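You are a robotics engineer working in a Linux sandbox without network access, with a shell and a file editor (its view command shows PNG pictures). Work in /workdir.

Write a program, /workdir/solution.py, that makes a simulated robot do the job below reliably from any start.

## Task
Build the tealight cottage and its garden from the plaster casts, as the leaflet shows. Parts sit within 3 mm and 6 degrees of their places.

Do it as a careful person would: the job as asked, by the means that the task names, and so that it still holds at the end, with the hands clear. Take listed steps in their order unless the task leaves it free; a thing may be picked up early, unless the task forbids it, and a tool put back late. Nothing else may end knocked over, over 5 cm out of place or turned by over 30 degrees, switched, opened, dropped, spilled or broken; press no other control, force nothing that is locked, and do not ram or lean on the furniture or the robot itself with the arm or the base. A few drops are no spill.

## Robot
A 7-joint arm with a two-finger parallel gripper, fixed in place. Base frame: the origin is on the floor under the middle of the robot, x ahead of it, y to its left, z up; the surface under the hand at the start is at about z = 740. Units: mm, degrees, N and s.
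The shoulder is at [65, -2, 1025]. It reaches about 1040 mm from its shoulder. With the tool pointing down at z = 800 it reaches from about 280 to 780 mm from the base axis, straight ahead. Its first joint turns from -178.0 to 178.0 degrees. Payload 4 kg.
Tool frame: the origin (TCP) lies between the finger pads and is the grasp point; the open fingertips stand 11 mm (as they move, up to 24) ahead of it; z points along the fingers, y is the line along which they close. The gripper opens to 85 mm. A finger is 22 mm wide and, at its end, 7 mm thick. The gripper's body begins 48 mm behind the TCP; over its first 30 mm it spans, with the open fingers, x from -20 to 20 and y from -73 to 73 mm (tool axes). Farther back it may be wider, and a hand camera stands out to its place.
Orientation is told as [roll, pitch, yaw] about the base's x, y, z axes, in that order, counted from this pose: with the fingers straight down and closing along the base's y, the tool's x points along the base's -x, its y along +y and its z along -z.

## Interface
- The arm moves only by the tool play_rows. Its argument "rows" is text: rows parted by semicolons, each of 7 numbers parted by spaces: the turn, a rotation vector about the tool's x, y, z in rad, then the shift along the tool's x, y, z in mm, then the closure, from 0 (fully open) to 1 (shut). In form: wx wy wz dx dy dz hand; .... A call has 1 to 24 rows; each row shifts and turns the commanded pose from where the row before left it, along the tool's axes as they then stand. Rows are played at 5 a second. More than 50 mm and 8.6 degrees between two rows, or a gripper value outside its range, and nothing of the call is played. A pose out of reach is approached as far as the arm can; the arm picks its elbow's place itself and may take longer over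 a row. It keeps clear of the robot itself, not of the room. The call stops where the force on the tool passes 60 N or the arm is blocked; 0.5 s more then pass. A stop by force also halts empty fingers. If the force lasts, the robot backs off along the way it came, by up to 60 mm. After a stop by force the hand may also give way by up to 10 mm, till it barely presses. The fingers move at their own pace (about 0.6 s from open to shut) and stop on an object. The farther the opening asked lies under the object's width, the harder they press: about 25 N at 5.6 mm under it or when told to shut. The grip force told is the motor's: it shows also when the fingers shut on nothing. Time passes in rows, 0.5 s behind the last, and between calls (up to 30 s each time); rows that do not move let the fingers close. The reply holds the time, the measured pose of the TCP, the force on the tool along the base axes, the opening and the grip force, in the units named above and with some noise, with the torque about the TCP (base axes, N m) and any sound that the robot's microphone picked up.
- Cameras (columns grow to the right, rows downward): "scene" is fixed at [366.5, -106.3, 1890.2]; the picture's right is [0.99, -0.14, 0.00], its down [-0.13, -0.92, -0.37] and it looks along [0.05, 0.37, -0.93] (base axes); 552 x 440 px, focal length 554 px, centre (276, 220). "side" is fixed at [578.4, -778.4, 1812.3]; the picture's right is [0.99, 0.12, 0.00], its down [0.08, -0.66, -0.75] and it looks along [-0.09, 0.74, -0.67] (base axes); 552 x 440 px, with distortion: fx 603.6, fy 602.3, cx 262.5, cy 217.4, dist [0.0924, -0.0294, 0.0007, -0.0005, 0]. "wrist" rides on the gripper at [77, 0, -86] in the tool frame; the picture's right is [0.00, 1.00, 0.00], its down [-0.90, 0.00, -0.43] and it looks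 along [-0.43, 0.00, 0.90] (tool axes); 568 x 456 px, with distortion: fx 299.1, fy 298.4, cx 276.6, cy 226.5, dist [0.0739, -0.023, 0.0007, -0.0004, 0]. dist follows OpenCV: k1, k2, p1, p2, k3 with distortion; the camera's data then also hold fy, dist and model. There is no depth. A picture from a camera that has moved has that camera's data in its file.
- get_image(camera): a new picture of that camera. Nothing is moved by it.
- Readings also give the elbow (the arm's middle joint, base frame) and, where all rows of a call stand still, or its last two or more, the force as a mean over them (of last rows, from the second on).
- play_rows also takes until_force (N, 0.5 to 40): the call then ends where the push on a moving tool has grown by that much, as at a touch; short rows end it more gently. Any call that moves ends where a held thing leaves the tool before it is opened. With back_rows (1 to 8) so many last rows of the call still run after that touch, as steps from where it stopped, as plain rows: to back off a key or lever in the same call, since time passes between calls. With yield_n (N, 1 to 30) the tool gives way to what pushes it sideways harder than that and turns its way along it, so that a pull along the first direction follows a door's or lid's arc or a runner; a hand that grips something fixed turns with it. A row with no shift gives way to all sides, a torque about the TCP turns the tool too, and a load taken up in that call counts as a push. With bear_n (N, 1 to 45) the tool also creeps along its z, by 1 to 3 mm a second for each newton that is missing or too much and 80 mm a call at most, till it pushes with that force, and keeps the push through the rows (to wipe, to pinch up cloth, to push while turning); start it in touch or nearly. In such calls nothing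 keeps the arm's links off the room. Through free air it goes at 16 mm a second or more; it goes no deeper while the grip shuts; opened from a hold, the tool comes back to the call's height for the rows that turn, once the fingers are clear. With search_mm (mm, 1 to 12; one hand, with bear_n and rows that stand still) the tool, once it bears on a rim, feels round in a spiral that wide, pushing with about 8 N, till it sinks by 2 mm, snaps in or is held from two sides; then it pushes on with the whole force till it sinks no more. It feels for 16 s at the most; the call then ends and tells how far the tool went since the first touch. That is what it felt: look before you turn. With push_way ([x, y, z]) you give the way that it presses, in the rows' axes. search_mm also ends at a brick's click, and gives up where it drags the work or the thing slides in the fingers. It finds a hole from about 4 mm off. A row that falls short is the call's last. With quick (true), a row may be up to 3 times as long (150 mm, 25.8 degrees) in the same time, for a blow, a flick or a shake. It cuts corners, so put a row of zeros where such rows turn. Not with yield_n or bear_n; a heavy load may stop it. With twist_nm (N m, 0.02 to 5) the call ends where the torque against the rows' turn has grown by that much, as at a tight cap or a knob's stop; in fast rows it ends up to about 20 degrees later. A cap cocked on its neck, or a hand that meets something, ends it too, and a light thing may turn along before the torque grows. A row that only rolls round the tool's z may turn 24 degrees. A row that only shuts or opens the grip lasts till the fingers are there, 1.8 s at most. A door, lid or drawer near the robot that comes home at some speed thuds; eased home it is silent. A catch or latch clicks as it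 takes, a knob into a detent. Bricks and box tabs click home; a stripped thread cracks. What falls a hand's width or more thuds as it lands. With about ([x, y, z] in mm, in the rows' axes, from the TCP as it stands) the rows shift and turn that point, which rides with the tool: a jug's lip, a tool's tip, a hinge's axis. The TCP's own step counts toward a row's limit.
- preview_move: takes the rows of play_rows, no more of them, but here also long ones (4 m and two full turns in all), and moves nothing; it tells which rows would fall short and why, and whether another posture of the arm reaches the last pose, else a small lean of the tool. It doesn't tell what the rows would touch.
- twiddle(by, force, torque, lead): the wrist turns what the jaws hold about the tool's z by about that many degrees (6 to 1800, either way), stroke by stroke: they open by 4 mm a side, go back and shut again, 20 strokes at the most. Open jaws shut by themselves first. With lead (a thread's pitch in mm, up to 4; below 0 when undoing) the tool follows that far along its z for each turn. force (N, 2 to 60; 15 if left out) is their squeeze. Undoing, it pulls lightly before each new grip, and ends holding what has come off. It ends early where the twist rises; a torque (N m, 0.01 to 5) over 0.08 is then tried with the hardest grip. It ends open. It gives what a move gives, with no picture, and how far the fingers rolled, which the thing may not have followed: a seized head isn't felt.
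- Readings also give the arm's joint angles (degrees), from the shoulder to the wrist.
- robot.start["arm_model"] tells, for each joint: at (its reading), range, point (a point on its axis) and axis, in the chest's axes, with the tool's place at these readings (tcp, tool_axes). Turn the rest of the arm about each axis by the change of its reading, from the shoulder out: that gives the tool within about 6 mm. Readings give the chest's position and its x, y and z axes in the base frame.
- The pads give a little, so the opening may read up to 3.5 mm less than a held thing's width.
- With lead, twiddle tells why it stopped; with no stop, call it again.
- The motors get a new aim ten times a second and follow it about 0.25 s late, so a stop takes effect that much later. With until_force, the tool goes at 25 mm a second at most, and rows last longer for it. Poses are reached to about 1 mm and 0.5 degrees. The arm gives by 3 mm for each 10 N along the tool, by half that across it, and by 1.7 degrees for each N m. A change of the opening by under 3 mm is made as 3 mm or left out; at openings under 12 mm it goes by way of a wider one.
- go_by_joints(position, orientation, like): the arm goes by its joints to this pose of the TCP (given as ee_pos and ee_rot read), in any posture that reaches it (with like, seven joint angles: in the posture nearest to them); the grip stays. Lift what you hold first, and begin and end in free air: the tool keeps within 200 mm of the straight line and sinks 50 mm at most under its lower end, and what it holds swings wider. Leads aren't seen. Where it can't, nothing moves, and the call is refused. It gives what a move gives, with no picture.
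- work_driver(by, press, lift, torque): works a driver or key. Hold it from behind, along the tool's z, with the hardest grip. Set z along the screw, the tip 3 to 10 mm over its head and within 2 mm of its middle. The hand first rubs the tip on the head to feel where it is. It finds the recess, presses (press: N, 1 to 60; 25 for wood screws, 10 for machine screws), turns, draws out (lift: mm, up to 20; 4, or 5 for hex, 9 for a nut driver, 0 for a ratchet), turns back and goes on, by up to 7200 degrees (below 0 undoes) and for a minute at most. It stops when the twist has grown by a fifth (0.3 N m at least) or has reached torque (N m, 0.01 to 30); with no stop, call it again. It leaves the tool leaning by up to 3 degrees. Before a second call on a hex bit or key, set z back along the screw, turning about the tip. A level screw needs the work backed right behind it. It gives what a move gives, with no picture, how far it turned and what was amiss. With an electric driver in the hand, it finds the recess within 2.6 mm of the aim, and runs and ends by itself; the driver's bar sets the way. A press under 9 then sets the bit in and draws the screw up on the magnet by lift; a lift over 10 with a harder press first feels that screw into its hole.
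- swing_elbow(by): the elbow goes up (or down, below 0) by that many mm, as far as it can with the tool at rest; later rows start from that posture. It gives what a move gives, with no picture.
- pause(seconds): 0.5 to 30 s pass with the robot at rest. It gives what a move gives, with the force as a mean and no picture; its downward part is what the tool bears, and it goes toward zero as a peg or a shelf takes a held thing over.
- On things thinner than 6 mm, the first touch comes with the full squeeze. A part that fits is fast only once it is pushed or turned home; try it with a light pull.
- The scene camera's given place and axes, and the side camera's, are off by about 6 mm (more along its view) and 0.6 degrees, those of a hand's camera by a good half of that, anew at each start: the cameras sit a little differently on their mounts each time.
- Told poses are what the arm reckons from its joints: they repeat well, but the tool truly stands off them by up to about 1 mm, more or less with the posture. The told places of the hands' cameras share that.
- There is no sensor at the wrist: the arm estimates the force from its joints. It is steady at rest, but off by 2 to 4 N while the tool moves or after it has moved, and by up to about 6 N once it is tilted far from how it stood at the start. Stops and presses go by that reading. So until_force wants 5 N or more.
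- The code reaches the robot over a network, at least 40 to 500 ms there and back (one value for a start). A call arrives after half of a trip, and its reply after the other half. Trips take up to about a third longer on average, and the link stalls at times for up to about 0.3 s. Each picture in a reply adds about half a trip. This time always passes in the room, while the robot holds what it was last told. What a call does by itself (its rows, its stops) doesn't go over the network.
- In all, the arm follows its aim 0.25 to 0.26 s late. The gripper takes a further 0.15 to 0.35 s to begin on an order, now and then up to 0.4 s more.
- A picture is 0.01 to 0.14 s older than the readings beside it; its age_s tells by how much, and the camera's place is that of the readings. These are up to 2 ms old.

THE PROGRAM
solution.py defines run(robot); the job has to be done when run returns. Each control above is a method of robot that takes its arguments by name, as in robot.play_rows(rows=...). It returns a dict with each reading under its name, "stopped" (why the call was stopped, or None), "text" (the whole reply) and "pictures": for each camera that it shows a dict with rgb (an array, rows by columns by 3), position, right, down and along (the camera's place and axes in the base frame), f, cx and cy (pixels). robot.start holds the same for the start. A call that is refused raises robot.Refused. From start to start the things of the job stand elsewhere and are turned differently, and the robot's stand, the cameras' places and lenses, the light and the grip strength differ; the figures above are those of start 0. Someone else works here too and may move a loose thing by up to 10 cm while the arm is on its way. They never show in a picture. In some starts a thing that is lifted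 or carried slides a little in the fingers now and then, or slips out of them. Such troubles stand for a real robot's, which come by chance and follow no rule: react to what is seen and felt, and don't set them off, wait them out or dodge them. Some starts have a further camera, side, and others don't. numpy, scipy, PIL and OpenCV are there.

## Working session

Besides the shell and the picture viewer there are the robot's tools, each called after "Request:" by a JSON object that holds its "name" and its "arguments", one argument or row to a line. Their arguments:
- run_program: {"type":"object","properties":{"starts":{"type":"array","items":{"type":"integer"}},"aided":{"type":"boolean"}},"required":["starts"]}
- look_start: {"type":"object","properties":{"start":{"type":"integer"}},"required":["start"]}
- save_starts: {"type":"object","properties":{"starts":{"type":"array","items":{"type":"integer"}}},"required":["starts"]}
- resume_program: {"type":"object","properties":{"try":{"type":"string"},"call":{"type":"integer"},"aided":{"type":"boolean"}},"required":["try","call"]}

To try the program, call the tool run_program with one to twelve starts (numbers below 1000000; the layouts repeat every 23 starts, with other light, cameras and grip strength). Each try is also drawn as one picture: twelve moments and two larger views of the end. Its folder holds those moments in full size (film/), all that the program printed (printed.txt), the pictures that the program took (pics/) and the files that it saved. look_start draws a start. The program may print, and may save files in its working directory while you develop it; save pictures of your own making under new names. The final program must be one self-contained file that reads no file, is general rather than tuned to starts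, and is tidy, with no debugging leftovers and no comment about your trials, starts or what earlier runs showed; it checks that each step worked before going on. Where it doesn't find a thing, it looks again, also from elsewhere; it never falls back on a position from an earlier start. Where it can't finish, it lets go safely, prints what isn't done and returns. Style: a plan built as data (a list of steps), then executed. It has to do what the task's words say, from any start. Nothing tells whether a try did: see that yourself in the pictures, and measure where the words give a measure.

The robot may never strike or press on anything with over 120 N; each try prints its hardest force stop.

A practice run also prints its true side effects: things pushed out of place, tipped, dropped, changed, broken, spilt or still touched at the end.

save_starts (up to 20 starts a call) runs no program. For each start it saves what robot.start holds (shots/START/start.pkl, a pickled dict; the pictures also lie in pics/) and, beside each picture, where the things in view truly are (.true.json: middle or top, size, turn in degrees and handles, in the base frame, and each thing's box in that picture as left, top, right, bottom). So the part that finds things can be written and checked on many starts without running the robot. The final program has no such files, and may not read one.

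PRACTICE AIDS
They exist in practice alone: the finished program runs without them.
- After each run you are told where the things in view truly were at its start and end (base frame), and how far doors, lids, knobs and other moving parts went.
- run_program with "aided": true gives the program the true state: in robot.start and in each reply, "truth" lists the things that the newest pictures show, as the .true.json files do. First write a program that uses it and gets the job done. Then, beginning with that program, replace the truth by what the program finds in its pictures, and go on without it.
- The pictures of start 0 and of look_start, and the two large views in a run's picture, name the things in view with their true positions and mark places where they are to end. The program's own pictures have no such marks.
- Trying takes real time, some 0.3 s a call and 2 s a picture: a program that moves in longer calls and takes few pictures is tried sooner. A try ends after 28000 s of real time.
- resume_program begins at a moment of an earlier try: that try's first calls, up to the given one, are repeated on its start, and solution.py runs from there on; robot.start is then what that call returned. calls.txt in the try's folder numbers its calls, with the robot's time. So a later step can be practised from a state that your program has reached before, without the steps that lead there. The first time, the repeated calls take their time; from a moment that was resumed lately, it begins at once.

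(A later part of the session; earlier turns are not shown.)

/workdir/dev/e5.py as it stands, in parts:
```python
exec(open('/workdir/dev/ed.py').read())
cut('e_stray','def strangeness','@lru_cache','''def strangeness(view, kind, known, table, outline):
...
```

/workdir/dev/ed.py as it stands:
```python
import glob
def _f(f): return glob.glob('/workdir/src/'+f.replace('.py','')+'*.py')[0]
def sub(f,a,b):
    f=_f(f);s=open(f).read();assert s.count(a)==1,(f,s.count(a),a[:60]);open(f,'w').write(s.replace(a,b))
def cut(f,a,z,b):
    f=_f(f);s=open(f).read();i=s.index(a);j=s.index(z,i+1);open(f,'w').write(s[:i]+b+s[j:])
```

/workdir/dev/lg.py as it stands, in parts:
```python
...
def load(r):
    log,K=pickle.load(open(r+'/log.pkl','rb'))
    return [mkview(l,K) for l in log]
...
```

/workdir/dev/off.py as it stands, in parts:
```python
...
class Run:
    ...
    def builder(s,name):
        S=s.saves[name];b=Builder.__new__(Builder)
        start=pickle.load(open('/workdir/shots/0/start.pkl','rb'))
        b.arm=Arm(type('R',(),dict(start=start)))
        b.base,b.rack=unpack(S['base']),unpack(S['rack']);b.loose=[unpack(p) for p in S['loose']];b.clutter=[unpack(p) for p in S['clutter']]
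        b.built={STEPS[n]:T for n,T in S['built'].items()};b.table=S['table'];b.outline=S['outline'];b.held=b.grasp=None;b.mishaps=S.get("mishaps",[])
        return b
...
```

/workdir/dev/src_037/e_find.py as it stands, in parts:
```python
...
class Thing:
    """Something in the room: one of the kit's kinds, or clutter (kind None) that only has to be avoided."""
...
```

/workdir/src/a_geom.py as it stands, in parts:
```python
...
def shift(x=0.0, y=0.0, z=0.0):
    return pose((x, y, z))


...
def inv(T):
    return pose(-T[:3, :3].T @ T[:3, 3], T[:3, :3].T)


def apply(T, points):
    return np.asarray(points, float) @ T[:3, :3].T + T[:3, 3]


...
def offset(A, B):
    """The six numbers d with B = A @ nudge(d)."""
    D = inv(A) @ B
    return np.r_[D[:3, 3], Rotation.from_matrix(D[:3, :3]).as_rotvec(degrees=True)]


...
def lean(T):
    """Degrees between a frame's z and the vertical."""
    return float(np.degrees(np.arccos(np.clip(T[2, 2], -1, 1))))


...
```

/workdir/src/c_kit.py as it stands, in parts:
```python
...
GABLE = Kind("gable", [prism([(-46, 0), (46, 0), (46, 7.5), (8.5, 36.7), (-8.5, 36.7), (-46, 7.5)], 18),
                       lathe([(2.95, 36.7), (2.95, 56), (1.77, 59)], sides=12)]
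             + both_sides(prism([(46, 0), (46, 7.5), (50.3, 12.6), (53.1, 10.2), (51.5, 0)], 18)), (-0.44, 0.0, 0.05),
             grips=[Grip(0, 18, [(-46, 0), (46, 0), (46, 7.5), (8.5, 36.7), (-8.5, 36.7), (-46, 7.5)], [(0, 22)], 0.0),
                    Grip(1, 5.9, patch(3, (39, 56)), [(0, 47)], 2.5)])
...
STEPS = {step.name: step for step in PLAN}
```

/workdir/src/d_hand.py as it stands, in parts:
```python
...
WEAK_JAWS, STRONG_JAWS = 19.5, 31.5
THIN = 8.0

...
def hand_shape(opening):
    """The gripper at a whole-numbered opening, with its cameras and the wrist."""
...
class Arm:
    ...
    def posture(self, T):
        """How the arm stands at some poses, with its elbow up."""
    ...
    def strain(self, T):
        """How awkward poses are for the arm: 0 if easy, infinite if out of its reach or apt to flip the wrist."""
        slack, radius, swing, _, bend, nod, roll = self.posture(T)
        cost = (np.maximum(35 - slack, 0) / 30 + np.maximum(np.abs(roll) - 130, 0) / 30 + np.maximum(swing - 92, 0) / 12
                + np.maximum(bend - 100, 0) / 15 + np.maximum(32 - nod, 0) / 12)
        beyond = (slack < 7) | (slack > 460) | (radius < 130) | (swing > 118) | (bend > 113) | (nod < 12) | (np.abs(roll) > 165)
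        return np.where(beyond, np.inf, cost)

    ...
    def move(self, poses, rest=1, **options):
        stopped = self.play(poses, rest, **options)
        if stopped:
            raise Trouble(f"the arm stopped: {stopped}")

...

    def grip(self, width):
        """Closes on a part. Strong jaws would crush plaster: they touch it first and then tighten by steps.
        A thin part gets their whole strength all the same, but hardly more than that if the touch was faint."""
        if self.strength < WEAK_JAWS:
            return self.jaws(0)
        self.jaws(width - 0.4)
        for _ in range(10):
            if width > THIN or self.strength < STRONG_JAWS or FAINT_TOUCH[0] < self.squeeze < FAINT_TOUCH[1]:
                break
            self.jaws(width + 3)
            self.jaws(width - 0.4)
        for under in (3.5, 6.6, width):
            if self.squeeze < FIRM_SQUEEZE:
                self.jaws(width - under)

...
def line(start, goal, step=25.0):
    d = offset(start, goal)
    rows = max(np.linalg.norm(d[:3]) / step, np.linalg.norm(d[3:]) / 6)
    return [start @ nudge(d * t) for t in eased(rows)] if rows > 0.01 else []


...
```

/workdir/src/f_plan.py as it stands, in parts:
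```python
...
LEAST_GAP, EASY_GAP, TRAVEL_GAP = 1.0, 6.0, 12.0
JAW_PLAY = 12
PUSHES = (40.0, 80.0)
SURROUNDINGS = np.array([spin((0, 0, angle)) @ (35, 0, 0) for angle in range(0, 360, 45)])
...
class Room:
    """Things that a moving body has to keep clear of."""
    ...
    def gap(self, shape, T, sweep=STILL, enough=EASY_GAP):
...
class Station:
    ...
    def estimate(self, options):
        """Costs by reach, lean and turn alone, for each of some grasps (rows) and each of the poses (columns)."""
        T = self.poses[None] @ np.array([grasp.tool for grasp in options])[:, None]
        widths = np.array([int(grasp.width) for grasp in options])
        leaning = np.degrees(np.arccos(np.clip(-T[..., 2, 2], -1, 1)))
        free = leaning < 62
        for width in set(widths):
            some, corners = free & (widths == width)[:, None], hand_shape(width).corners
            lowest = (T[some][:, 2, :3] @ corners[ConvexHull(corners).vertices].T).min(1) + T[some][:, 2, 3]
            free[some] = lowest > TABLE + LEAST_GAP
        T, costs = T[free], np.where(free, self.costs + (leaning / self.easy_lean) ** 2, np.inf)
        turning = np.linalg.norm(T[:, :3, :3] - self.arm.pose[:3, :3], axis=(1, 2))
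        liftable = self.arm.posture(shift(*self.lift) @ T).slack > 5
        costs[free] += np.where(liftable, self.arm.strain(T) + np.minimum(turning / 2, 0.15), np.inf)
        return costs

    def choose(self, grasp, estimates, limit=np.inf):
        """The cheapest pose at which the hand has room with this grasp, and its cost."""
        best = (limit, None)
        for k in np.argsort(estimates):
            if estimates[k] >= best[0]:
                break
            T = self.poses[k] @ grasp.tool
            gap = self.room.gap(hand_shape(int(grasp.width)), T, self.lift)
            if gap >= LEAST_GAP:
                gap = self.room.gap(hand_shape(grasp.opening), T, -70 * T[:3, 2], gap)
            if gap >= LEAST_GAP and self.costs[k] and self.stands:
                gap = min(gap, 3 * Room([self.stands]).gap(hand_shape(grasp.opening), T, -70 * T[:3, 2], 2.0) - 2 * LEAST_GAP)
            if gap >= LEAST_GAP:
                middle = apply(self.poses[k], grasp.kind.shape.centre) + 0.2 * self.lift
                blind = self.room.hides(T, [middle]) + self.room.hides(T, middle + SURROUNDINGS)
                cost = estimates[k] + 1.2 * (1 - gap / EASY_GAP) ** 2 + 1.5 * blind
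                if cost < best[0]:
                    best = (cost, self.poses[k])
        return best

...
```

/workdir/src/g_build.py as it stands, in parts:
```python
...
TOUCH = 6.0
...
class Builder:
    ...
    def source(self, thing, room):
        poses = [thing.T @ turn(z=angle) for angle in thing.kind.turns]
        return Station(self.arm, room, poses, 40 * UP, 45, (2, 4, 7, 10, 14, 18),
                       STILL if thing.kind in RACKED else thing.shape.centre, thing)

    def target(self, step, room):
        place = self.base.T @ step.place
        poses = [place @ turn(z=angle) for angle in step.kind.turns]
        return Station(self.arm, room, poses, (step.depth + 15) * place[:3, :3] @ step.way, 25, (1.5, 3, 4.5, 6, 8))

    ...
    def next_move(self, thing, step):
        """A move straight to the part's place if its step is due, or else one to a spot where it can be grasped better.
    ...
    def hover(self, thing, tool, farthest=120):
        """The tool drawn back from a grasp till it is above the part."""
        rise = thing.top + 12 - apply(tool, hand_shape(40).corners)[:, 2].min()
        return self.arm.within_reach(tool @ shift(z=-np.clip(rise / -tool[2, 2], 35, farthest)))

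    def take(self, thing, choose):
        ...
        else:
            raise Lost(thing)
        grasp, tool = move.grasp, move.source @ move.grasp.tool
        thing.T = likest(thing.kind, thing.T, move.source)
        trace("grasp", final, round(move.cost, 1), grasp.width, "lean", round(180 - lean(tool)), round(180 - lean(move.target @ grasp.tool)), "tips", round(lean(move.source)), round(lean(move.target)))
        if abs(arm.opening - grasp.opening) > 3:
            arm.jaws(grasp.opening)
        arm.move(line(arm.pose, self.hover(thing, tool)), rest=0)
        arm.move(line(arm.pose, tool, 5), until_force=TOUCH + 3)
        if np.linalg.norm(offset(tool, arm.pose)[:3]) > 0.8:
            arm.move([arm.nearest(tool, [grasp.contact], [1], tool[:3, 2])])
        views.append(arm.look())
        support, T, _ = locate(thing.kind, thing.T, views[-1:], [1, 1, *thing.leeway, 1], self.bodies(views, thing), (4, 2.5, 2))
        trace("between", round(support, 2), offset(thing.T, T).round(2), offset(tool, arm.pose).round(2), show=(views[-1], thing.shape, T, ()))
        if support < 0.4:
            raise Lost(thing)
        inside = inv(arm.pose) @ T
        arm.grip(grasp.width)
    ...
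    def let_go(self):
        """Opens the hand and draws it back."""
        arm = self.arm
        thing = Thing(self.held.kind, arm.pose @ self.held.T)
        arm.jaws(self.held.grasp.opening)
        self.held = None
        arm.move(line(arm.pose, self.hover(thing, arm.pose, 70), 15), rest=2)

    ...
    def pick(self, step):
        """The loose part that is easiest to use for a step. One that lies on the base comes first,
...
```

Request:
{"name": "run_program", "arguments": {
  "starts": [49,1,109,22,3,5]
}}

```text
start 49: the program ran to its end; ended at 2086 s after 987 calls; force stops 0; side effects: none; picture: runs/045_start49/film.png
truly, at the start (base frame, mm): garden base middle [476.0, 466.0, 748.0], turned -44.0 degrees; battery tealight middle [857.0, 176.0, 757.0], turned 168.0 degrees; corner post middle [74.0, 611.0, 776.0], turned -146.0 degrees; corner post middle [344.0, 281.0, 776.0], turned 151.0 degrees; corner post middle [257.0, 378.0, 776.0], turned -31.0 degrees; corner post middle [214.0, 703.0, 776.0], turned 115.0 degrees; picket fence middle [182.0, 455.0, 764.0], turned -48.0 degrees; picket fence middle [212.0, 481.0, 764.0], turned -48.0 degrees; side wall middle [242.0, 508.0, 776.0], turned -48.0 degrees; side wall middle [272.0, 535.0, 776.0], turned -48.0 degrees; door wall middle [302.0, 561.0, 776.0], turned -48.0 degrees; window wall middle [332.0, 588.0, 776.0], turned -48.0 degrees; cottage gable middle [324.0, 743.0, 770.0], turned 87.0 degrees; roof slab middle [639.0, 271.0, 754.0], turned 163.0 degrees; chimney pot middle [444.0, 235.0, 752.0], turned -47.0 degrees; potted fir middle [375.0, 383.0, 769.0], turned 21.0 degrees
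truly, at the end (base frame, mm): garden base middle [476.0, 466.0, 748.0], turned -44.0 degrees; battery tealight middle [492.0, 482.0, 767.0], turned 170.0 degrees; corner post middle [435.0, 492.0, 783.0], turned -44.0 degrees; corner post middle [504.0, 426.0, 783.0], turned 47.0 degrees; corner post middle [549.0, 473.0, 783.0], turned 136.0 degrees; corner post middle [479.0, 539.0, 783.0], turned -134.0 degrees; picket fence middle [182.0, 455.0, 764.0], turned -48.0 degrees; picket fence middle [212.0, 481.0, 764.0], turned -48.0 degrees; side wall middle [457.0, 516.0, 784.0], turned 46.0 degrees; side wall middle [526.0, 450.0, 784.0], turned -134.0 degrees; door wall middle [469.0, 459.0, 784.0], turned -44.0 degrees; window wall middle [514.0, 506.0, 784.0], turned -44.0 degrees; cottage gable middle [457.0, 516.0, 842.0], turned 136.0 degrees; roof slab middle [639.0, 271.0, 754.0], turned 163.0 degrees; chimney pot middle [444.0, 235.0, 752.0], turned -47.0 degrees; potted fir middle [375.0, 383.0, 769.0], turned 21.0 degrees
left gable: flipped.
right gable: the gable is not where it was.
right gable: the gable is not where it was.
right gable: the gable is not where it was.
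right gable: the arm stopped: stopped in row 12: the force on the tool changed by as much as was asked; the commanded pose now lies on the row's line, as far along as the tool got.
right gable: the arm stopped: stopped in row 13: the force on the tool changed by as much as was asked; the commanded pose now lies on the row's line, as far along as the tool got.
right gable: the arm stopped: stopped in row 13: the force on the tool changed by as much as was asked; the commanded pose now lies on the row's line, as far along as the tool got.
right gable: the arm stopped: stopped in row 13: the force on the tool changed by as much as was asked; the commanded pose now lies on the row's line, as far along as the tool got.
right gable: the arm stopped: stopped in row 12: the force on the tool changed by as much as was asked; the commanded pose now lies on the row's line, as far along as the tool got.
Stopping: the right gable could not be set.
Not done: right gable, ridge.
built 10 N 35.0 presses 10

start 1: the program ran to its end; ended at 1822 s after 1004 calls; force stops 0; side effects: none; picture: runs/045_start1/film.png
truly, at the start (base frame, mm): garden base middle [417.0, 394.0, 748.0], turned -124.0 degrees; battery tealight middle [297.0, 272.0, 757.0], turned 37.0 degrees; corner post middle [24.0, 613.0, 776.0], turned 125.0 degrees; corner post middle [361.0, 574.0, 776.0], turned -137.0 degrees; corner post middle [279.0, 322.0, 776.0], turned 62.0 degrees; corner post middle [122.0, 636.0, 776.0], turned 146.0 degrees; picket fence middle [180.0, 392.0, 764.0], turned -45.0 degrees; picket fence middle [209.0, 421.0, 764.0], turned -45.0 degrees; side wall middle [237.0, 449.0, 776.0], turned -45.0 degrees; side wall middle [265.0, 477.0, 776.0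], turned -45.0 degrees; door wall middle [293.0, 506.0, 776.0], turned -45.0 degrees; window wall middle [322.0, 534.0, 776.0], turned -45.0 degrees; cottage gable middle [116.0, 529.0, 770.0], turned 85.0 degrees; roof slab middle [458.0, 134.0, 754.0], turned 137.0 degrees; chimney pot middle [629.0, 159.0, 752.0], turned 159.0 degrees; potted fir middle [672.0, 33.0, 769.0], turned 102.0 degrees
truly, at the end (base frame, mm): garden base middle [417.0, 394.0, 748.0], turned -124.0 degrees; battery tealight middle [436.0, 382.0, 767.0], turned 37.0 degrees; corner post middle [489.0, 404.0, 783.0], turned 146.0 degrees; corner post middle [436.0, 324.0, 783.0], turned 57.0 degrees; corner post middle [382.0, 359.0, 783.0], turned -34.0 degrees; corner post middle [436.0, 439.0, 783.0], turned -123.0 degrees; picket fence middle [336.0, 395.0, 764.0], turned 56.0 degrees; picket fence middle [385.0, 468.0, 764.0], turned 56.0 degrees; side wall middle [409.0, 341.0, 784.0], turned -33.0 degrees; side wall middle [463.0, 422.0, 784.0], turned -34.0 degrees; door wall middle [409.0, 399.0, 784.0], turned 57.0 degrees; window wall middle [462.0, 364.0, 784.0], turned 56.0 degrees; cottage gable middle [462.0, 422.0, 842.0], turned -123.0 degrees; roof slab middle [408.0, 400.0, 842.0], turned -123.0 degrees; chimney pot middle [462.0, 422.0, 873.0], turned 173.0 degrees; potted fir middle [346.0, 348.0, 777.0], turned 98.0 degrees
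left gable: flipped.
right gable: no grasp suits it.
ridge: flipped.
ridge: the ridge is not where it was.
ridge: the arm stopped: stopped in row 7: the held thing left the tool; the commanded pose is now the measured one.
The cottage and its garden are built.
built 20 N 34.7 presses 20

start 109: the program ran to its end; ended at 1411 s after 789 calls; force stops 0; side effects: none; picture: runs/045_start109/film.png
truly, at the start (base frame, mm): garden base middle [452.0, 225.0, 748.0], turned -133.0 degrees; battery tealight middle [669.0, 271.0, 757.0], turned -16.0 degrees; corner post middle [286.0, 450.0, 776.0], turned -14.0 degrees; corner post middle [519.0, 355.0, 776.0], turned -107.0 degrees; corner post middle [600.0, 305.0, 776.0], turned -88.0 degrees; corner post middle [504.0, 482.0, 776.0], turned -29.0 degrees; picket fence middle [282.0, 289.0, 764.0], turned -43.0 degrees; picket fence middle [309.0, 318.0, 764.0], turned -43.0 degrees; side wall middle [336.0, 348.0, 776.0], turned -43.0 degrees; side wall middle [363.0, 377.0, 776.0], turned -43.0 degrees; door wall middle [391.0, 406.0, 776.0], turned -43.0 degrees; window wall middle [418.0, 435.0, 776.0], turned -43.0 degrees; cottage gable middle [233.0, 259.0, 770.0], turned 44.0 degrees; roof slab middle [563.0, 21.0, 754.0], turned 105.0 degrees; chimney pot middle [776.0, 3.0, 752.0], turned 89.0 degrees; potted fir middle [653.0, -88.0, 769.0], turned -14.0 degrees
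truly, at the end (base frame, mm): garden base middle [452.0, 225.0, 748.0], turned -133.0 degrees; battery tealight middle [468.0, 209.0, 767.0], turned -14.0 degrees; corner post middle [459.0, 152.0, 783.0], turned 47.0 degrees; corner post middle [412.0, 196.0, 783.0], turned -43.0 degrees; corner post middle [478.0, 267.0, 783.0], turned -133.0 degrees; corner post middle [524.0, 223.0, 783.0], turned 137.0 degrees; picket fence middle [373.0, 239.0, 764.0], turned 47.0 degrees; picket fence middle [433.0, 303.0, 764.0], turned 46.0 degrees; side wall middle [435.0, 174.0, 784.0], turned -43.0 degrees; side wall middle [501.0, 244.0, 784.0], turned 136.0 degrees; door wall middle [445.0, 231.0, 784.0], turned -133.0 degrees; window wall middle [491.0, 188.0, 784.0], turned 47.0 degrees; cottage gable middle [436.0, 175.0, 842.0], turned 47.0 degrees; roof slab middle [444.0, 232.0, 842.0], turned -133.0 degrees; chimney pot middle [435.0, 174.0, 873.0], turned 90.0 degrees; potted fir middle [375.0, 190.0, 777.0], turned -15.0 degrees
ridge: flipped.
The cottage and its garden are built.
built 20 N 34.2 presses 20

start 22: the program ran to its end; ended at 2915 s after 1280 calls; force stops 0; side effects: ct fence0 broken; picture: runs/045_start22/film.png
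truly, at the start (base frame, mm): garden base middle [441.0, 295.0, 748.0], turned -70.0 degrees; battery tealight middle [599.0, 168.0, 757.0], turned 50.0 degrees; corner post middle [487.0, 544.0, 776.0], turned -12.0 degrees; corner post middle [150.0, 698.0, 776.0], turned -22.0 degrees; corner post middle [466.0, 501.0, 776.0], turned -65.0 degrees; corner post middle [166.0, 535.0, 776.0], turned 173.0 degrees; picket fence middle [184.0, 346.0, 764.0], turned -40.0 degrees; picket fence middle [210.0, 376.0, 764.0], turned -40.0 degrees; side wall middle [236.0, 407.0, 776.0], turned -40.0 degrees; side wall middle [262.0, 437.0, 776.0], turned -40.0 degrees; door wall middle [288.0, 468.0, 776.0], turned -40.0 degrees; window wall middle [314.0, 498.0, 776.0], turned -40.0 degrees; cottage gable middle [68.0, 509.0, 770.0], turned 131.0 degrees; roof slab middle [710.0, -68.0, 754.0], turned -139.0 degrees; chimney pot middle [865.0, 94.0, 752.0], turned 148.0 degrees; potted fir middle [637.0, -28.0, 769.0], turned 102.0 degrees
truly, at the end (base frame, mm): garden base middle [441.0, 295.0, 748.0], turned -70.0 degrees; battery tealight middle [464.0, 303.0, 767.0], turned 56.0 degrees; corner post middle [510.0, 269.0, 783.0], turned 110.0 degrees; corner post middle [477.0, 359.0, 783.0], turned -160.0 degrees; corner post middle [449.0, 247.0, 783.0], turned 20.0 degrees; corner post middle [417.0, 337.0, 783.0], turned -70.0 degrees; picket fence middle [389.0, -10359.0, -59984.0], turned -40.0 degrees; picket fence middle [363.0, 314.0, 764.0], turned 110.0 degrees; side wall middle [479.0, 258.0, 784.0], turned -160.0 degrees; side wall middle [447.0, 348.0, 784.0], turned 20.0 degrees; door wall middle [433.0, 292.0, 784.0], turned -70.0 degrees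; window wall middle [493.0, 314.0, 784.0], turned -70.0 degrees; cottage gable middle [447.0, 348.0, 842.0], turned 110.0 degrees; roof slab middle [432.0, 291.0, 842.0], turned -70.0 degrees; chimney pot middle [479.0, 259.0, 873.0], turned -116.0 degrees; potted fir middle [637.0, -28.0, 769.0], turned 102.0 degrees
left gable: flipped.
right gable: no grasp suits it.
ridge: flipped.
back slab: no grasp suits it.
right fence: it has shifted in the fingers.
right fence: the fence is not where it was.
Looking again: no fence in sight.
Looking again: no fence in sight.
Looking again: no fence in sight.
Stopping: the right fence could not be set.
Not done: right fence, left fir.
built 17 N 33.3 presses 18

start 3: the program ran to its end; ended at 1537 s after 802 calls; force stops 0; side effects: none; picture: runs/045_start3/film.png
truly, at the start (base frame, mm): garden base middle [476.0, 466.0, 748.0], turned -44.0 degrees; battery tealight middle [857.0, 176.0, 757.0], turned 168.0 degrees; corner post middle [74.0, 611.0, 776.0], turned -146.0 degrees; corner post middle [344.0, 281.0, 776.0], turned 151.0 degrees; corner post middle [257.0, 378.0, 776.0], turned -31.0 degrees; corner post middle [214.0, 703.0, 776.0], turned 115.0 degrees; picket fence middle [182.0, 455.0, 764.0], turned -48.0 degrees; picket fence middle [212.0, 481.0, 764.0], turned -48.0 degrees; side wall middle [242.0, 508.0, 776.0], turned -48.0 degrees; side wall middle [272.0, 535.0, 776.0], turned -48.0 degrees; door wall middle [302.0, 561.0, 776.0], turned -48.0 degrees; window wall middle [332.0, 588.0, 776.0], turned -48.0 degrees; cottage gable middle [324.0, 743.0, 770.0], turned 87.0 degrees; roof slab middle [639.0, 271.0, 754.0], turned 163.0 degrees; chimney pot middle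 [444.0, 235.0, 752.0], turned -47.0 degrees; potted fir middle [375.0, 383.0, 769.0], turned 21.0 degrees
truly, at the end (base frame, mm): garden base middle [476.0, 466.0, 748.0], turned -44.0 degrees; battery tealight middle [492.0, 483.0, 767.0], turned 170.0 degrees; corner post middle [549.0, 472.0, 783.0], turned 136.0 degrees; corner post middle [435.0, 492.0, 783.0], turned -44.0 degrees; corner post middle [504.0, 426.0, 783.0], turned 46.0 degrees; corner post middle [479.0, 539.0, 783.0], turned -134.0 degrees; picket fence middle [461.0, 387.0, 764.0], turned 136.0 degrees; picket fence middle [398.0, 448.0, 764.0], turned -44.0 degrees; side wall middle [457.0, 516.0, 784.0], turned 46.0 degrees; side wall middle [526.0, 449.0, 784.0], turned -134.0 degrees; door wall middle [469.0, 459.0, 784.0], turned -44.0 degrees; window wall middle [514.0, 506.0, 784.0], turned -44.0 degrees; cottage gable middle [457.0, 516.0, 842.0], turned 136.0 degrees; roof slab middle [469.0, 458.0, 842.0], turned -44.0 degrees; chimney pot middle [457.0, 516.0, 873.0], turned 0.0 degrees; potted fir middle [396.0, 496.0, 777.0], turned 67.0 degrees
left gable: flipped.
right gable: no grasp suits it.
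ridge: flipped.
The cottage and its garden are built.
built 20 N 17.5 presses 20

start 5: the program ran to its end; ended at 1308 s after 739 calls; force stops 0; side effects: none; picture: runs/045_start5/film.png
truly, at the start (base frame, mm): garden base middle [544.0, 471.0, 748.0], turned -36.0 degrees; battery tealight middle [758.0, 384.0, 757.0], turned 90.0 degrees; corner post middle [93.0, 611.0, 776.0], turned -170.0 degrees; corner post middle [297.0, 367.0, 776.0], turned 122.0 degrees; corner post middle [214.0, 571.0, 776.0], turned 39.0 degrees; corner post middle [116.0, 518.0, 776.0], turned -162.0 degrees; picket fence middle [272.0, 455.0, 764.0], turned -36.0 degrees; picket fence middle [295.0, 487.0, 764.0], turned -36.0 degrees; side wall middle [319.0, 520.0, 776.0], turned -36.0 degrees; side wall middle [343.0, 552.0, 776.0], turned -36.0 degrees; door wall middle [366.0, 584.0, 776.0], turned -36.0 degrees; window wall middle [390.0, 617.0, 776.0], turned -36.0 degrees; cottage gable middle [189.0, 659.0, 770.0], turned -34.0 degrees; roof slab middle [592.0, 166.0, 754.0], turned 61.0 degrees; chimney pot middle [676.0, 21.0, 752.0], turned 71.0 degrees; potted fir middle [904.0, 287.0, 769.0], turned -36.0 degrees
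truly, at the end (base frame, mm): garden base middle [544.0, 471.0, 748.0], turned -36.0 degrees; battery tealight middle [558.0, 490.0, 767.0], turned 84.0 degrees; corner post middle [578.0, 435.0, 783.0], turned 54.0 degrees; corner post middle [538.0, 544.0, 783.0], turned -125.0 degrees; corner post middle [500.0, 492.0, 783.0], turned -36.0 degrees; corner post middle [616.0, 487.0, 783.0], turned 144.0 degrees; picket fence middle [540.0, 391.0, 764.0], turned -36.0 degrees; picket fence middle [470.0, 443.0, 764.0], turned -36.0 degrees; side wall middle [520.0, 518.0, 784.0], turned 54.0 degrees; side wall middle [596.0, 461.0, 784.0], turned -127.0 degrees; door wall middle [539.0, 464.0, 784.0], turned -36.0 degrees; window wall middle [577.0, 516.0, 784.0], turned 144.0 degrees; cottage gable middle [520.0, 519.0, 842.0], turned -37.0 degrees; roof slab middle [578.0, 517.0, 842.0], turned 143.0 degrees; chimney pot middle [520.0, 519.0, 873.0], turned 67.0 degrees; potted fir middle [588.0, 398.0, 777.0], turned 94.0 degrees
ridge: flipped.
The cottage and its garden are built.
built 20 N 24.6 presses 21
```

```bash
cd /workdir; grep -n "STEP right fence" -A16 runs/045_start22/trace.txt | cut -c1-200; python3 - <<'E'
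import pickle,numpy as np,glob
for r in ('045_start22',):
    C=pickle.load(open('/workdir/runs/%s/calls.pkl'%r,'rb'))
    for i,(n,k,r) in enumerate(C):
        if 'crash' in r.get('text',''):
            print(i+1,[('%.1f'%(85*(1-float(k['rows'].split()[-1]))),r.get('opening'),r.get('finger_force')) for n,k,r in C[max(i-14,0):i+3] if n=='play_rows'])
E
grep -n "STEP left gable" -A200 runs/045_start49/trace.txt | grep -v "slot\|elbow\|fallen" | cut -c1-170 | head -90
```

```text
648:STEP right fence @953
649-[257/267] pin fence 0.86 [35.] [ 0.1 -0.2  0.  -0.  -0.   0. ]
650-grasp True 3.2 6 lean 30 30 tips 0 0
651-[258/268] between 0.78 [-0.4  -0.    0.03  0.   -0.   -0.03] [-0.15 -0.15  0.62  0.12 -0.1  -0.  ]
652-SOUND @972 heard: crash
653-opening 7.6 22.0 [ 0.4 -0.8  2.4]
654-[259/269] hold SLID 0.49 [0.23 0.34 0.27] [ 0.9 10.5  0. ] [ 0.02 -0.31 -0.02 -0.05 -0.   -0.03]
655-UNSTEADY
656-[260/270] hold SLID 0.51 [0.31 0.36 0.22] [1.  5.4 0. ] [ 0.02 -0.06 -0.02  0.03 -0.    0.05]
657-down [ 0.25  0.05 -2.  ] [-0.9  0.   1.6]
658-[261/271] pin fence 0.58 [6.] [-0.6  0.   0.  -0.  -0.  -1.8]
659-[262/271] pin fence 0.52 [5.] [ 3.3 -0.6 -0.  -0.   0.  -0.2]
660-[263/272] pin fence 0.42 [-12.] [-0.7 -0.4  0.  -0.   0.  -0.8]
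661-[264/272] pin fence 0.37 [-22.] [-0.7 -0.2  0.   0.   0.   1.5]
662-elbow 8 5
663-[265/273] pin fence 0.36 [-36.] [ 0.6 -0.3  0.  -0.  -0.  -1. ]
664-[266/273] pin fence 0.35 [-30.] [ 0.5  0.5  0.  -0.  -0.   0.1]
972 [('18.0', 18.4, 0.0), ('18.0', 18.4, 0.1), ('5.6', 6.0, 3.9), ('5.6', 6.0, 3.7), ('9.0', 9.9, 0.0), ('9.0', 9.9, 0.1), ('5.6', 6.4, 0.1), ('5.6', 6.4, 0.1), ('9.0', 8.7, 0.1), ('9.0', 8.7, 0.1), ('5.6', 6.0, 1.7), ('5.6', 6.0, 1.7), ('2.5', 7.6, 22.1), ('2.5', 7.6, 22.0), ('2.5', 7.6, 21.9)]
260:STEP left gable @393
262-[108/95] pin gable 0.92 [71.] [-2.3  0.9 -0.   0.  -0.   1.1]
263-grasp False 5.1 18 lean 50 58 tips 0 108
264-[109/96] between 0.86 [-0.02  0.43 -0.01 -0.02 -0.02  0.06] [-0.48  0.02  0.03 -0.12  0.13 -0.03]
265-opening 17.9 20.7 [-0.2 -0.9 -0.5]
266-[110/97] hold 0.8 [1.01 0.9  0.74] [0. 0. 0.] [-0.29  0.    0.01 -0.   -0.15 -0.1 ]
268-[111/98] hold 0.82 [1.06 0.92 0.79] [0. 0. 0.] [-0.27  0.03  0.01 -0.01 -0.13 -0.16]
269-down [ 0.1  -0.13 -0.08] [1.7 1.6 1.5]
270-DROPPED flip left gable
271-TROUBLE flipped T0 @419
272-base 0.98 [ 0.65 -0.12  0.16  0.02  0.02  0.03]
285-[112/116] verify left gable 0.27 [-0.65  0.35  1.24  0.18  0.93 -0.14] [-127.]
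300-[113/120] found gable 0.87 [128.5 617.8 762.6] [-0.   -0.69 -0.72]
301-stock 2 [('fence', 211.0, 481.0, 0), ('fence', 182.0, 455.0, 0), ('slab', 638.0, 270.0, 0), ('chimney pot', 436.0, 280.0, 0), ('slab', 548.0, 160.0, 0), ('fir', 810.0
302-[114/121] pin gable 0.83 [80.] [ 0.4  0.1 -0.   0.   0.  -3. ]
303-grasp True 3.6 5.9 lean 20 20 tips 0 0
304-[115/122] between 0.82 [ 0.13  0.11  0.07 -0.01  0.01  0.02] [-0.17 -0.17 -0.09  0.15 -0.38 -0.02]
305-opening 6.0 20.3 [-0.4  2.2 -1. ]
306-[116/123] hold 0.82 [1.07 0.93 0.8 ] [0. 0. 0.] [ 0.02  0.22  0.07  0.13  0.04 -0.07]
307-[117/124] hold 0.79 [1.01 0.87 0.74] [0. 0. 0.] [ 0.02  0.15  0.02 -0.01  0.   -0.09]
308-base 0.98 [-0.67 -0.59  0.14 -0.01  0.01 -0.  ]
309-[118/124] guide front left post 0 [-0.13 -0.   -0.  ]
310-[119/124] guide back left post 0 [ 0.03 -0.    0.  ]
311-miss [ 0.11 -0.18 13.09] [-0.11 -0.    0.44] stray 0.47
312-[120/125] hold 0.84 [1.07 0.93 0.8 ] [0. 0. 0.] [-0.01  0.15  0.04  0.01  0.04 -0.06]
313-base 0.98 [-0.13  0.15 -0.19 -0.01 -0.01  0.  ]
314-[121/125] guide front left post 0 [ 0.   -0.04 -0.  ]
315-[122/125] guide back left post 0 [ 0.   -0.02 -0.  ]
316-miss [-0.04  0.13  0.67] [ 0.38 -0.31 -0.14] stray 0.28
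317-[123/126] hold 0.82 [1.05 0.91 0.78] [0. 0. 0.] [ 0.01  0.14  0.04  0.02  0.02 -0.08]
318-base 0.98 [ 0.11  0.18 -0.05 -0.01  0.01 -0.04]
319-[124/126] guide front left post 0 [-0.02 -0.06 -0.  ]
320-[125/126] guide back left post 0 [0.07 0.05 0.  ]
321-miss [ 0.27  0.1  -0.01] [ 0.02  0.24 -0.39] stray 0.44
322-[126/127] hold 0.83 [1.07 0.92 0.79] [0. 0. 0.] [ 0.02  0.15  0.04  0.02  0.01 -0.05]
323-base 0.98 [-0.08 -0.23 -0.16 -0.01  0.    0.  ]
324-[127/127] guide front left post 0 [-0.06 -0.02 -0.  ]
325-[128/127] guide back left post 0 [0.03 0.03 0.  ]
326-miss [-0.21 -0.2  -0.13] [-0.3  -0.75  0.01] stray 0.33
327-[129/128] hold 0.84 [1.07 0.93 0.8 ] [0. 0. 0.] [-0.01  0.15  0.05 -0.01  0.04 -0.08]
328-base 0.98 [ 0.06 -0.1   0.2  -0.02  0.    0.  ]
329-[130/128] guide front left post 0 [-0.02 -0.04 -0.  ]
330-[131/128] guide back left post 0 [0.07 0.05 0.  ]
331-miss [-0.1  -0.05 -0.02] [ 0.23 -0.33  0.25] stray 0.18
332-pressed - [-0.1  1.8 -2.3] [-0.3   0.13  0.18] depth 7.2
333-base 0.95 [ 0.06  0.22  0.01 -0.01  0.    0.01]
334-[132/129] verify left gable 0.91 [-0.41  0.41  0.05 -0.11  0.24 -0.36] [98.]
335-STEP right gable @520
336-TUMBLE
338-[133/130] pin gable 0.68 [23.] [-0.2  0.6 -0.6 -0.  -0.5 -0.6]
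339-[134/131] pin gable 0.85 [87.] [-0.1 -0.4  0.3 -0.   0.5  0.5]
340-[135/132] pin gable 0.77 [101.] [-0.  -0.  -0.1 -0.  -0.  -0. ]
341-grasp False 5.1 18 lean 57 60 tips 137 20
342-[136/133] between 0.1 [-0.06 -0.13 -0.12 -0.    0.03 -0.03] [-0.22 -0.48  0.16 -0.7  -1.02  0.36]
343-TROUBLE the gable is not where it was T1 @535
344-base 0.94 [-0.21  0.02 -0.12  0.    0.01  0.04]
357-[137/154] verify right gable 0.27 [ 0.12 -0.23 -0.2  -0.09 -1.11  0.14] [-130.]
371-[138/158] found gable 0.84 [113.3 618.4 762.6] [-0.    0.69 -0.72]
372-stock 2 [('fence', 212.0, 481.0, 0), ('fence', 182.0, 455.0, 0), ('chimney pot', 444.0, 234.0, 0), ('slab', 638.0, 270.0, 0), ('chimney pot', 436.0, 280.0, 0), ('slab
373-TUMBLE
374-[139/159] pin gable 0.89 [62.] [-0.2 -0.1 -0.1  0.   0.4 -0.4]
375-grasp False 4.6 18 lean 56 60 tips 136 20
376-[140/160] between 0.37 [-0.48 -0.03 -0.01 -0.   -0.07  0.07] [ 0.71 -0.09  0.27 -0.02  0.28  0.16]
377-TROUBLE the gable is not where it was T2 @606
379-base 0.93 [-0.1  -0.01 -0.27  0.    0.01  0.03]
393-[141/175] verify right gable 0.28 [ 0.24  0.24 -0.01 -0.16 -1.44  0.17] [-122.]
407-[142/179] found gable 0.82 [ 88.6 617.4 762.6] [-0.    0.69 -0.72]
408-stock 2 [('fence', 212.0, 481.0, 0), ('fence', 182.0, 455.0, 0), ('fir', 810.0, 365.0, 0), ('slab', 638.0, 271.0, 0), ('chimney pot', 436.0, 281.0, 0), ('fir', 374.0,
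409-TUMBLE
411-[143/180] pin gable 0.73 [39.] [ 0.1 -0.3 -0.3  0.   0.5 -0.5]
412-grasp False 5.4 18 lean 56 60 tips 136 20
413-[144/181] between 0.14 [-0.04  0.02  0.03 -0.   -0.25  0.27] [ 0.24 -0.22 -0.32  0.27  0.61 -0.03]
414-TROUBLE the gable is not where it was T3 @667
416-base 0.98 [ 0.55  0.24  0.24  0.03  0.01 -0.05]
430-[145/199] verify right gable 0.27 [-0.25 -0.26 -0.18 -0.03 -1.08  0.17] [-129.]
444-[146/203] found gable 0.79 [ 54.7 615.7 762.6] [ 0.   -0.69 -0.72]
445-stock 2 [('fence', 211.0, 481.0, 0), ('fence', 181.0, 455.0, 0), ('slab', 638.0, 271.0, 0), ('fir', 810.0, 365.0, 0), ('slab', 548.0, 161.0, 0), ('ridge', 694.0, 103.
446-TUMBLE
447-[147/204] pin gable 0.77 [42.] [ 0.6 -0.2  0.2  0.  -0.4 -0.4]
448-grasp False 3.9 18 lean 46 58 tips 136 32
449-TROUBLE the arm stopped: stopped in row 12: the force on the tool changed by as much as was asked; the commanded pose now lies on the row's line, as far along as the 
450-base 0.95 [-0.19 -0.12 -0.05  0.01  0.01  0.04]
```

```bash
cd /workdir && python3 dev/sh.py 045_start49 3 400 135 136 139 140 143 144 147 148 149; grep -n "STEP right gable" -A400 runs/045_start49/trace.txt | grep -v "slot\|elbow\|fallen\|stock\|verify\|base" | cut -c1-150 | tail -32
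```

```text
407-[142/179] found gable 0.82 [ 88.6 617.4 762.6] [-0.    0.69 -0.72]
409-TUMBLE
411-[143/180] pin gable 0.73 [39.] [ 0.1 -0.3 -0.3  0.   0.5 -0.5]
412-grasp False 5.4 18 lean 56 60 tips 136 20
413-[144/181] between 0.14 [-0.04  0.02  0.03 -0.   -0.25  0.27] [ 0.24 -0.22 -0.32  0.27  0.61 -0.03]
414-TROUBLE the gable is not where it was T3 @667
444-[146/203] found gable 0.79 [ 54.7 615.7 762.6] [ 0.   -0.69 -0.72]
446-TUMBLE
447-[147/204] pin gable 0.77 [42.] [ 0.6 -0.2  0.2  0.  -0.4 -0.4]
448-grasp False 3.9 18 lean 46 58 tips 136 32
449-TROUBLE the arm stopped: stopped in row 12: the force on the tool changed by as much as was asked; the commanded pose now lies on the row's line, 
478-[149/229] found gable 0.85 [ 52.3 615.5 762.6] [ 0.   -0.69 -0.72]
480-TUMBLE
481-[150/230] pin gable 0.75 [38.] [ 0.7  0.4 -0.3  0.  -0.4 -0.4]
482-grasp False 3.8 18 lean 46 58 tips 136 32
483-TROUBLE the arm stopped: stopped in row 13: the force on the tool changed by as much as was asked; the commanded pose now lies on the row's line, 
514-[152/249] found gable 0.84 [ 48.3 615.1 762.6] [ 0.   -0.69 -0.72]
516-TUMBLE
518-[153/250] pin gable 0.82 [38.] [-0.   0.  -0.1 -0.  -0.2 -0.2]
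519-grasp False 3.8 18 lean 46 58 tips 136 32
520-TROUBLE the arm stopped: stopped in row 13: the force on the tool changed by as much as was asked; the commanded pose now lies on the row's line, 
550-[155/272] found gable 0.82 [ 45.5 614.5 762.6] [-0.    0.69 -0.72]
552-TUMBLE
553-[156/273] pin gable 0.73 [38.] [-0.4  0.2  0.2 -0.   0.4 -0.5]
554-grasp False 3.8 18 lean 46 58 tips 136 32
555-TROUBLE the arm stopped: stopped in row 13: the force on the tool changed by as much as was asked; the commanded pose now lies on the row's line, 
584-[158/298] found gable 0.86 [ 40.5 614.1 762.6] [ 0.   -0.69 -0.72]
586-TUMBLE
587-[159/299] pin gable 0.76 [41.] [ 0.6  0.1 -0.1 -0.  -0.4 -0.4]
588-grasp False 3.8 18 lean 46 58 tips 136 32
589-TROUBLE the arm stopped: stopped in row 12: the force on the tool changed by as much as was asked; the commanded pose now lies on the row's line, 
590-cpu 207
```

View /workdir/view/a.png

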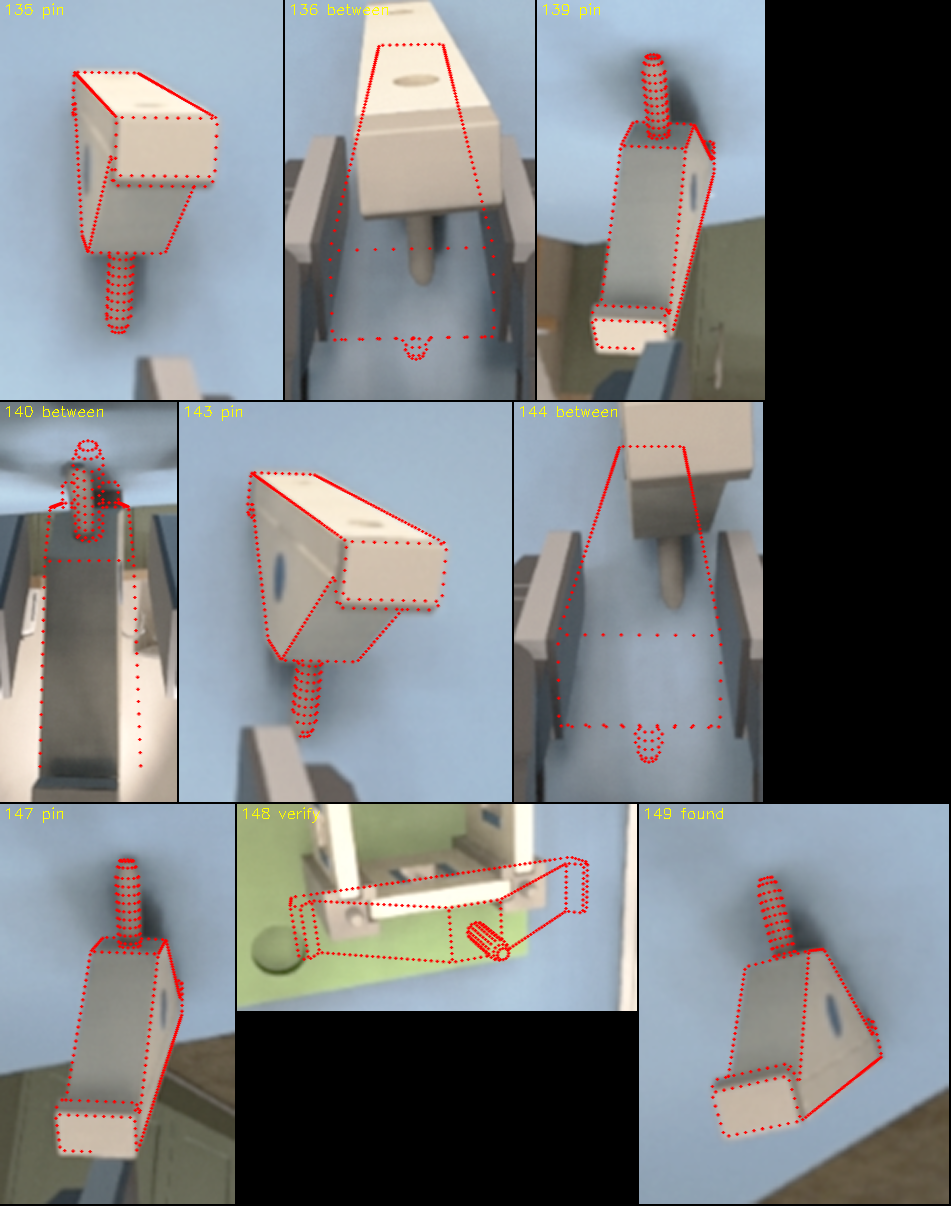

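```bash
cd /workdir && python3 - <<'E'
exec(open('/workdir/dev/off.py').read())
R=Run('045_start49')
for a,b in ((135,133),(139,160),(143,181)):
    T=R.shows[a][3];tool=R.tools[b]
    P=apply(inv(tool)@T,GABLE.shape.corners)
    k=np.argsort(P[:,2])[:8];print(P[k].round(0).tolist(), R.log[b][3])
    print('gap',Room([Thing(GABLE,T)]).gap(hand_shape(30),tool,-80*tool[:3,2],10), 'table',apply(tool,hand_shape(30).corners)[:,2].min()-740, 'gable low',apply(T,GABLE.shape.corners)[:,2].min()-740)
    print('from',offset(tool,R.tools[b-1]).round(1))
C=pickle.load(open('runs/045_start49/calls.pkl','rb'))
for i in range(528,536):
    n,k,r=C[i];print(i+1,n,k.get('rows','')[-150:],r.get('ee_pos'),r.get('ft_force'),r.get('opening'))
S=hand_shape(30)
for s in S.solids[:12]: print(s.points.min(0).round(),s.points.max(0).round())
E
```

```text
[[20.0, -8.0, -41.0], [20.0, 10.0, -40.0], [17.0, -8.0, -38.0], [18.0, 10.0, -38.0], [30.0, -8.0, -37.0], [30.0, 10.0, -37.0], [22.0, -8.0, -33.0], [22.0, -8.0, -33.0]] 29.9
gap 3.2267959621234468 table 12.631316629495927 gable low 0.12776820529722954
from [   2.8  -24.9 -114.4   -0.7    0.2   -2.1]
[[-21.0, -9.0, -40.0], [-21.0, 9.0, -40.0], [-19.0, -9.0, -38.0], [-18.0, 9.0, -38.0], [-31.0, -9.0, -37.0], [-31.0, 9.0, -37.0], [-23.0, -9.0, -33.0], [-23.0, -9.0, -33.0]] 30.4
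gap 3.90190258757508 table 4.194462286891849 gable low -0.047806981598000675
from [  -7.3   38.6 -109.9    2.2    0.8   -2.4]
[[21.0, 9.0, -40.0], [21.0, -9.0, -39.0], [18.0, 9.0, -37.0], [18.0, -9.0, -37.0], [31.0, 9.0, -36.0], [31.0, -9.0, -36.0], [22.0, 9.0, -32.0], [22.0, 9.0, -32.0]] 29.7
gap 4.174872242938591 table 13.489826510037688 gable low 0.004320811853972373
from [  11.7  -49.5 -104.2   -2.6   -2.5   -3. ]
529 play_rows 020 -0.004 -1.4 -0.6 -1.1 0.647;-0.001 0.006 -0.001 -0.4 -0.2 -0.3 0.647;0.000 -0.000 0.000 0.0 -0.0 -0.0 0.647;0.000 -0.000 0.000 0.0 -0.0 -0.0 0.647 [224.5, 591.8, 840.4] [-0.6, 2.5, -2.5] 29.9
530 get_image  None None None
531 play_rows 0.003 0.004 -0.002 -0.7 0.2 0.1 0.647 [224.6, 591.9, 839.6] [-0.2, 2.4, -2.3] 29.9
532 play_rows 47;0.001 0.000 0.002 -0.2 1.0 4.7 0.647;0.001 0.001 0.001 -0.1 1.0 4.7 0.647;0.001 0.000 0.001 -0.2 1.1 4.8 0.647;0.001 0.001 0.001 -0.1 1.0 4.7 0.647 [174.7, 606.5, 804.8] [0.1, 1.3, -1.9] 29.9
533 play_rows 001 0.001 0.000 -0.1 0.8 3.0 0.647;0.000 -0.000 0.001 -0.0 0.3 1.7 0.647;0.000 -0.000 -0.000 -0.1 0.2 0.4 0.647;0.000 -0.000 -0.000 0.0 -0.0 0.0 0.647 [131.9, 618.0, 774.8] [0.9, 2.2, -2.4] 29.9
534 play_rows -0.014 -0.026 0.009 -0.8 -0.0 0.5 0.647;-0.000 -0.000 0.000 -0.0 -0.0 0.0 0.647 [132.4, 618.1, 773.1] [-1.3, 2.2, -1.3] 29.9
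535 get_image  None None None
536 play_rows 0.000 0.000 0.000 0.0 0.0 0.0 0.647;0.000 0.000 0.000 0.0 0.0 0.0 0.647;0.000 0.000 0.000 0.0 0.0 0.0 0.647 [132.3, 618.1, 773.1] [-1.3, 2.1, -1.4] 29.9
[-11.  15. -14.] [11. 22. 24.]
[ -8.  22. -16.] [ 8. 28. 19.]
[-14.  16. -34.] [ 14.  46. -14.]
[-13.  33. -79.] [ 13.  68. -20.]
[-20.   7. -84.] [ 20.  30. -14.]
[-11. -22. -14.] [ 11. -15.  24.]
[ -8. -28. -16.] [  7. -22.  19.]
[-14. -46. -34.] [ 14. -16. -14.]
[-13. -68. -79.] [ 13. -33. -20.]
[-20. -30. -84.] [ 20.  -7. -14.]
[ -18.  -43. -108.] [ 18.  43. -50.]
[ -38.  -38. -262.] [  38.   38. -105.]
```

```bash
cd /workdir && python3 - <<'E'
exec(open('dev/ed.py').read())
sub('f_plan','''        liftable = self.arm.posture(shift(*self.lift) @ T).slack > 5
        costs[free] += np.where(liftable, self.arm.strain(T) + np.minimum(turning / 2, 0.15), np.inf)
        return costs
''','''        backed = T.copy()
        backed[:, :2, 3] -= APPROACH * T[:, :2, 2]
        slack = self.arm.posture([shift(*self.lift) @ T, backed]).slack.min(0)
        costs[free] += np.where(slack > 5, self.arm.strain(T) + np.minimum(turning / 2, 0.15), np.inf)
        return costs + [[CRUSH_COST * self.arm.may_crush(grasp.width)] for grasp in options]
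''')
sub('f_plan','"""Costs by reach, lean and turn alone,','"""Costs by reach, lean, turn and squeeze alone,')
s=open('src/f_plan.py').read().replace('-70 * T[:3, 2]','-APPROACH * T[:3, 2]').replace('JAW_PLAY = 12\n','JAW_PLAY, APPROACH = 12, 70\nCRUSH_COST = 2.2\n');open('src/f_plan.py','w').write(s)
sub('g_build','''        arm.move(line(arm.pose, tool, 5), until_force=TOUCH + 3)
''','''        close = self.hover(thing, tool, APPROACH)
        arm.move(line(arm.pose, close, 5) + line(close, tool, 5), until_force=TOUCH + 3)
''')
sub('g_build','self.hover(thing, arm.pose, 70)','self.hover(thing, arm.pose, APPROACH)')
sub('d_hand','''    def grip(self, width):''','''    def may_crush(self, width):
        """On the thinnest parts the jaws squeeze harder than on any others."""
        return width <= THINNEST and self.strength > STRONG_JAWS

    def grip(self, width):''')
sub('d_hand','THIN = 8.0','THIN, THINNEST = 8.0, 6.0')
E
cat > dev/x23.py <<'E'
exec(open('/workdir/dev/off.py').read())
seen=set()
for d in sorted(glob.glob('/workdir/runs/03[0-8]_*')+glob.glob('/workdir/runs/02[5-9]_*'))[::-1]:
    s=int(d.split('start')[-1])%23
    if s in seen or s%2!=int(sys.argv[1]) or not os.path.exists(d+'/saves.pkl'): continue
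    try: R=Run(d);R.saves['right fence'];R.saves['left fence']
    except Exception: continue
    seen.add(s);out=[]
    for name in ('left fence','right fence'):
        for N in (25,35):
            b=R.builder(name);b.arm.strength=N;step=STEPS[name];t=b.pick(step);chain=[]
            for k in range(3):
                c,m,f=b.next_move(t,step)
                if not m: chain.append('--');break
                chain.append('%.1f%s w%d L%d/%d'%(c,'D' if f else 'R',m.grasp.width,180-lean(m.source@m.grasp.tool),180-lean(m.target@m.grasp.tool)))
                if f: break
                b.loose.remove(t);t=Thing(t.kind,m.target);b.loose.append(t)
            out.append('>'.join(chain))
    print(s,' | '.join(out),flush=True)
E
export OMP_NUM_THREADS=1 OPENBLAS_NUM_THREADS=1; python3 dev/x23.py 0 > /tmp/a.txt 2>&1 & python3 dev/x23.py 1 > /tmp/b.txt 2>&1; wait; cat /tmp/a.txt /tmp/b.txt
```

```text
2 3.1D w6 L30/30 | 7.5D w6 L30/30 | 3.1D w6 L30/29 | 7.5D w6 L30/29
22 3.0D w56 L0/0 | 3.0D w56 L0/0 | 3.4D w6 L30/30 | 4.6D w56 L10/10
20 2.6D w56 L0/0 | 2.6D w56 L0/0 | 2.9D w56 L0/0 | 2.9D w56 L0/0
18 3.1D w6 L30/30 | 4.7D w56 L10/9 | 3.1D w6 L30/29 | 4.2D w56 L10/9
16 3.1D w56 L0/0 | 3.1D w56 L0/0 | 3.6D w6 L30/29 | 4.6D w56 L10/10
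0 2.4D w56 L0/0 | 2.4D w56 L0/0 | 3.4D w56 L0/0 | 3.4D w56 L0/0
14 3.1D w6 L30/29 | 5.5D w56 L10/9 | 3.1D w6 L30/29 | 5.0D w56 L10/9
12 2.5D w56 L0/0 | 2.5D w56 L0/0 | 3.7D w56 L0/0 | 3.7D w56 L0/0
10 2.3D w56 L10/10 | 2.3D w56 L10/10 | 2.7D w56 L10/10 | 2.7D w56 L10/10
8 2.0D w56 L0/0 | 2.0D w56 L0/0 | 2.3D w56 L10/10 | 2.3D w56 L10/10
6 2.0D w56 L0/0 | 2.0D w56 L0/0 | 2.0D w56 L0/0 | 2.0D w56 L0/0
4 3.1D w6 L30/30 | 5.2D w56 L10/10 | 3.1D w6 L30/30 | 5.1D w56 L10/9
11 2.0D w56 L0/0 | 2.0D w56 L0/0 | 2.0D w56 L0/0 | 2.0D w56 L0/0
3 3.1D w6 L30/29 | 3.2D w56 L10/9 | 3.0D w56 L10/9 | 3.0D w56 L10/9
1 2.0D w56 L0/0 | 2.0D w56 L0/0 | 2.1D w56 L0/0 | 2.1D w56 L0/0
21 2.4D w56 L0/0 | 2.4D w56 L0/0 | 3.0D w56 L0/0 | 3.0D w56 L0/0
17 2.2D w56 L0/0 | 2.2D w56 L0/0 | 10.9R w56 L0/1>8.6D w56 L51/40 | 10.9R w56 L0/1>8.6D w56 L51/40
19 2.0D w56 L0/0 | 2.0D w56 L0/0 | 2.3D w56 L10/10 | 2.3D w56 L10/10
15 2.0D w56 L0/0 | 2.0D w56 L0/0 | 2.1D w56 L0/0 | 2.1D w56 L0/0
13 3.1D w6 L30/29 | 3.1D w56 L0/0 | 3.1D w6 L30/29 | 4.0D w56 L10/10
9 3.1D w6 L30/30 | 3.5D w56 L10/10 | 3.1D w6 L30/29 | 3.8D w56 L10/10
7 2.0D w56 L0/0 | 2.0D w56 L0/0 | 2.0D w56 L0/0 | 2.0D w56 L0/0
5 3.0D w56 L10/10 | 3.0D w56 L10/10 | 3.1D w6 L30/30 | 3.4D w56 L10/10
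```

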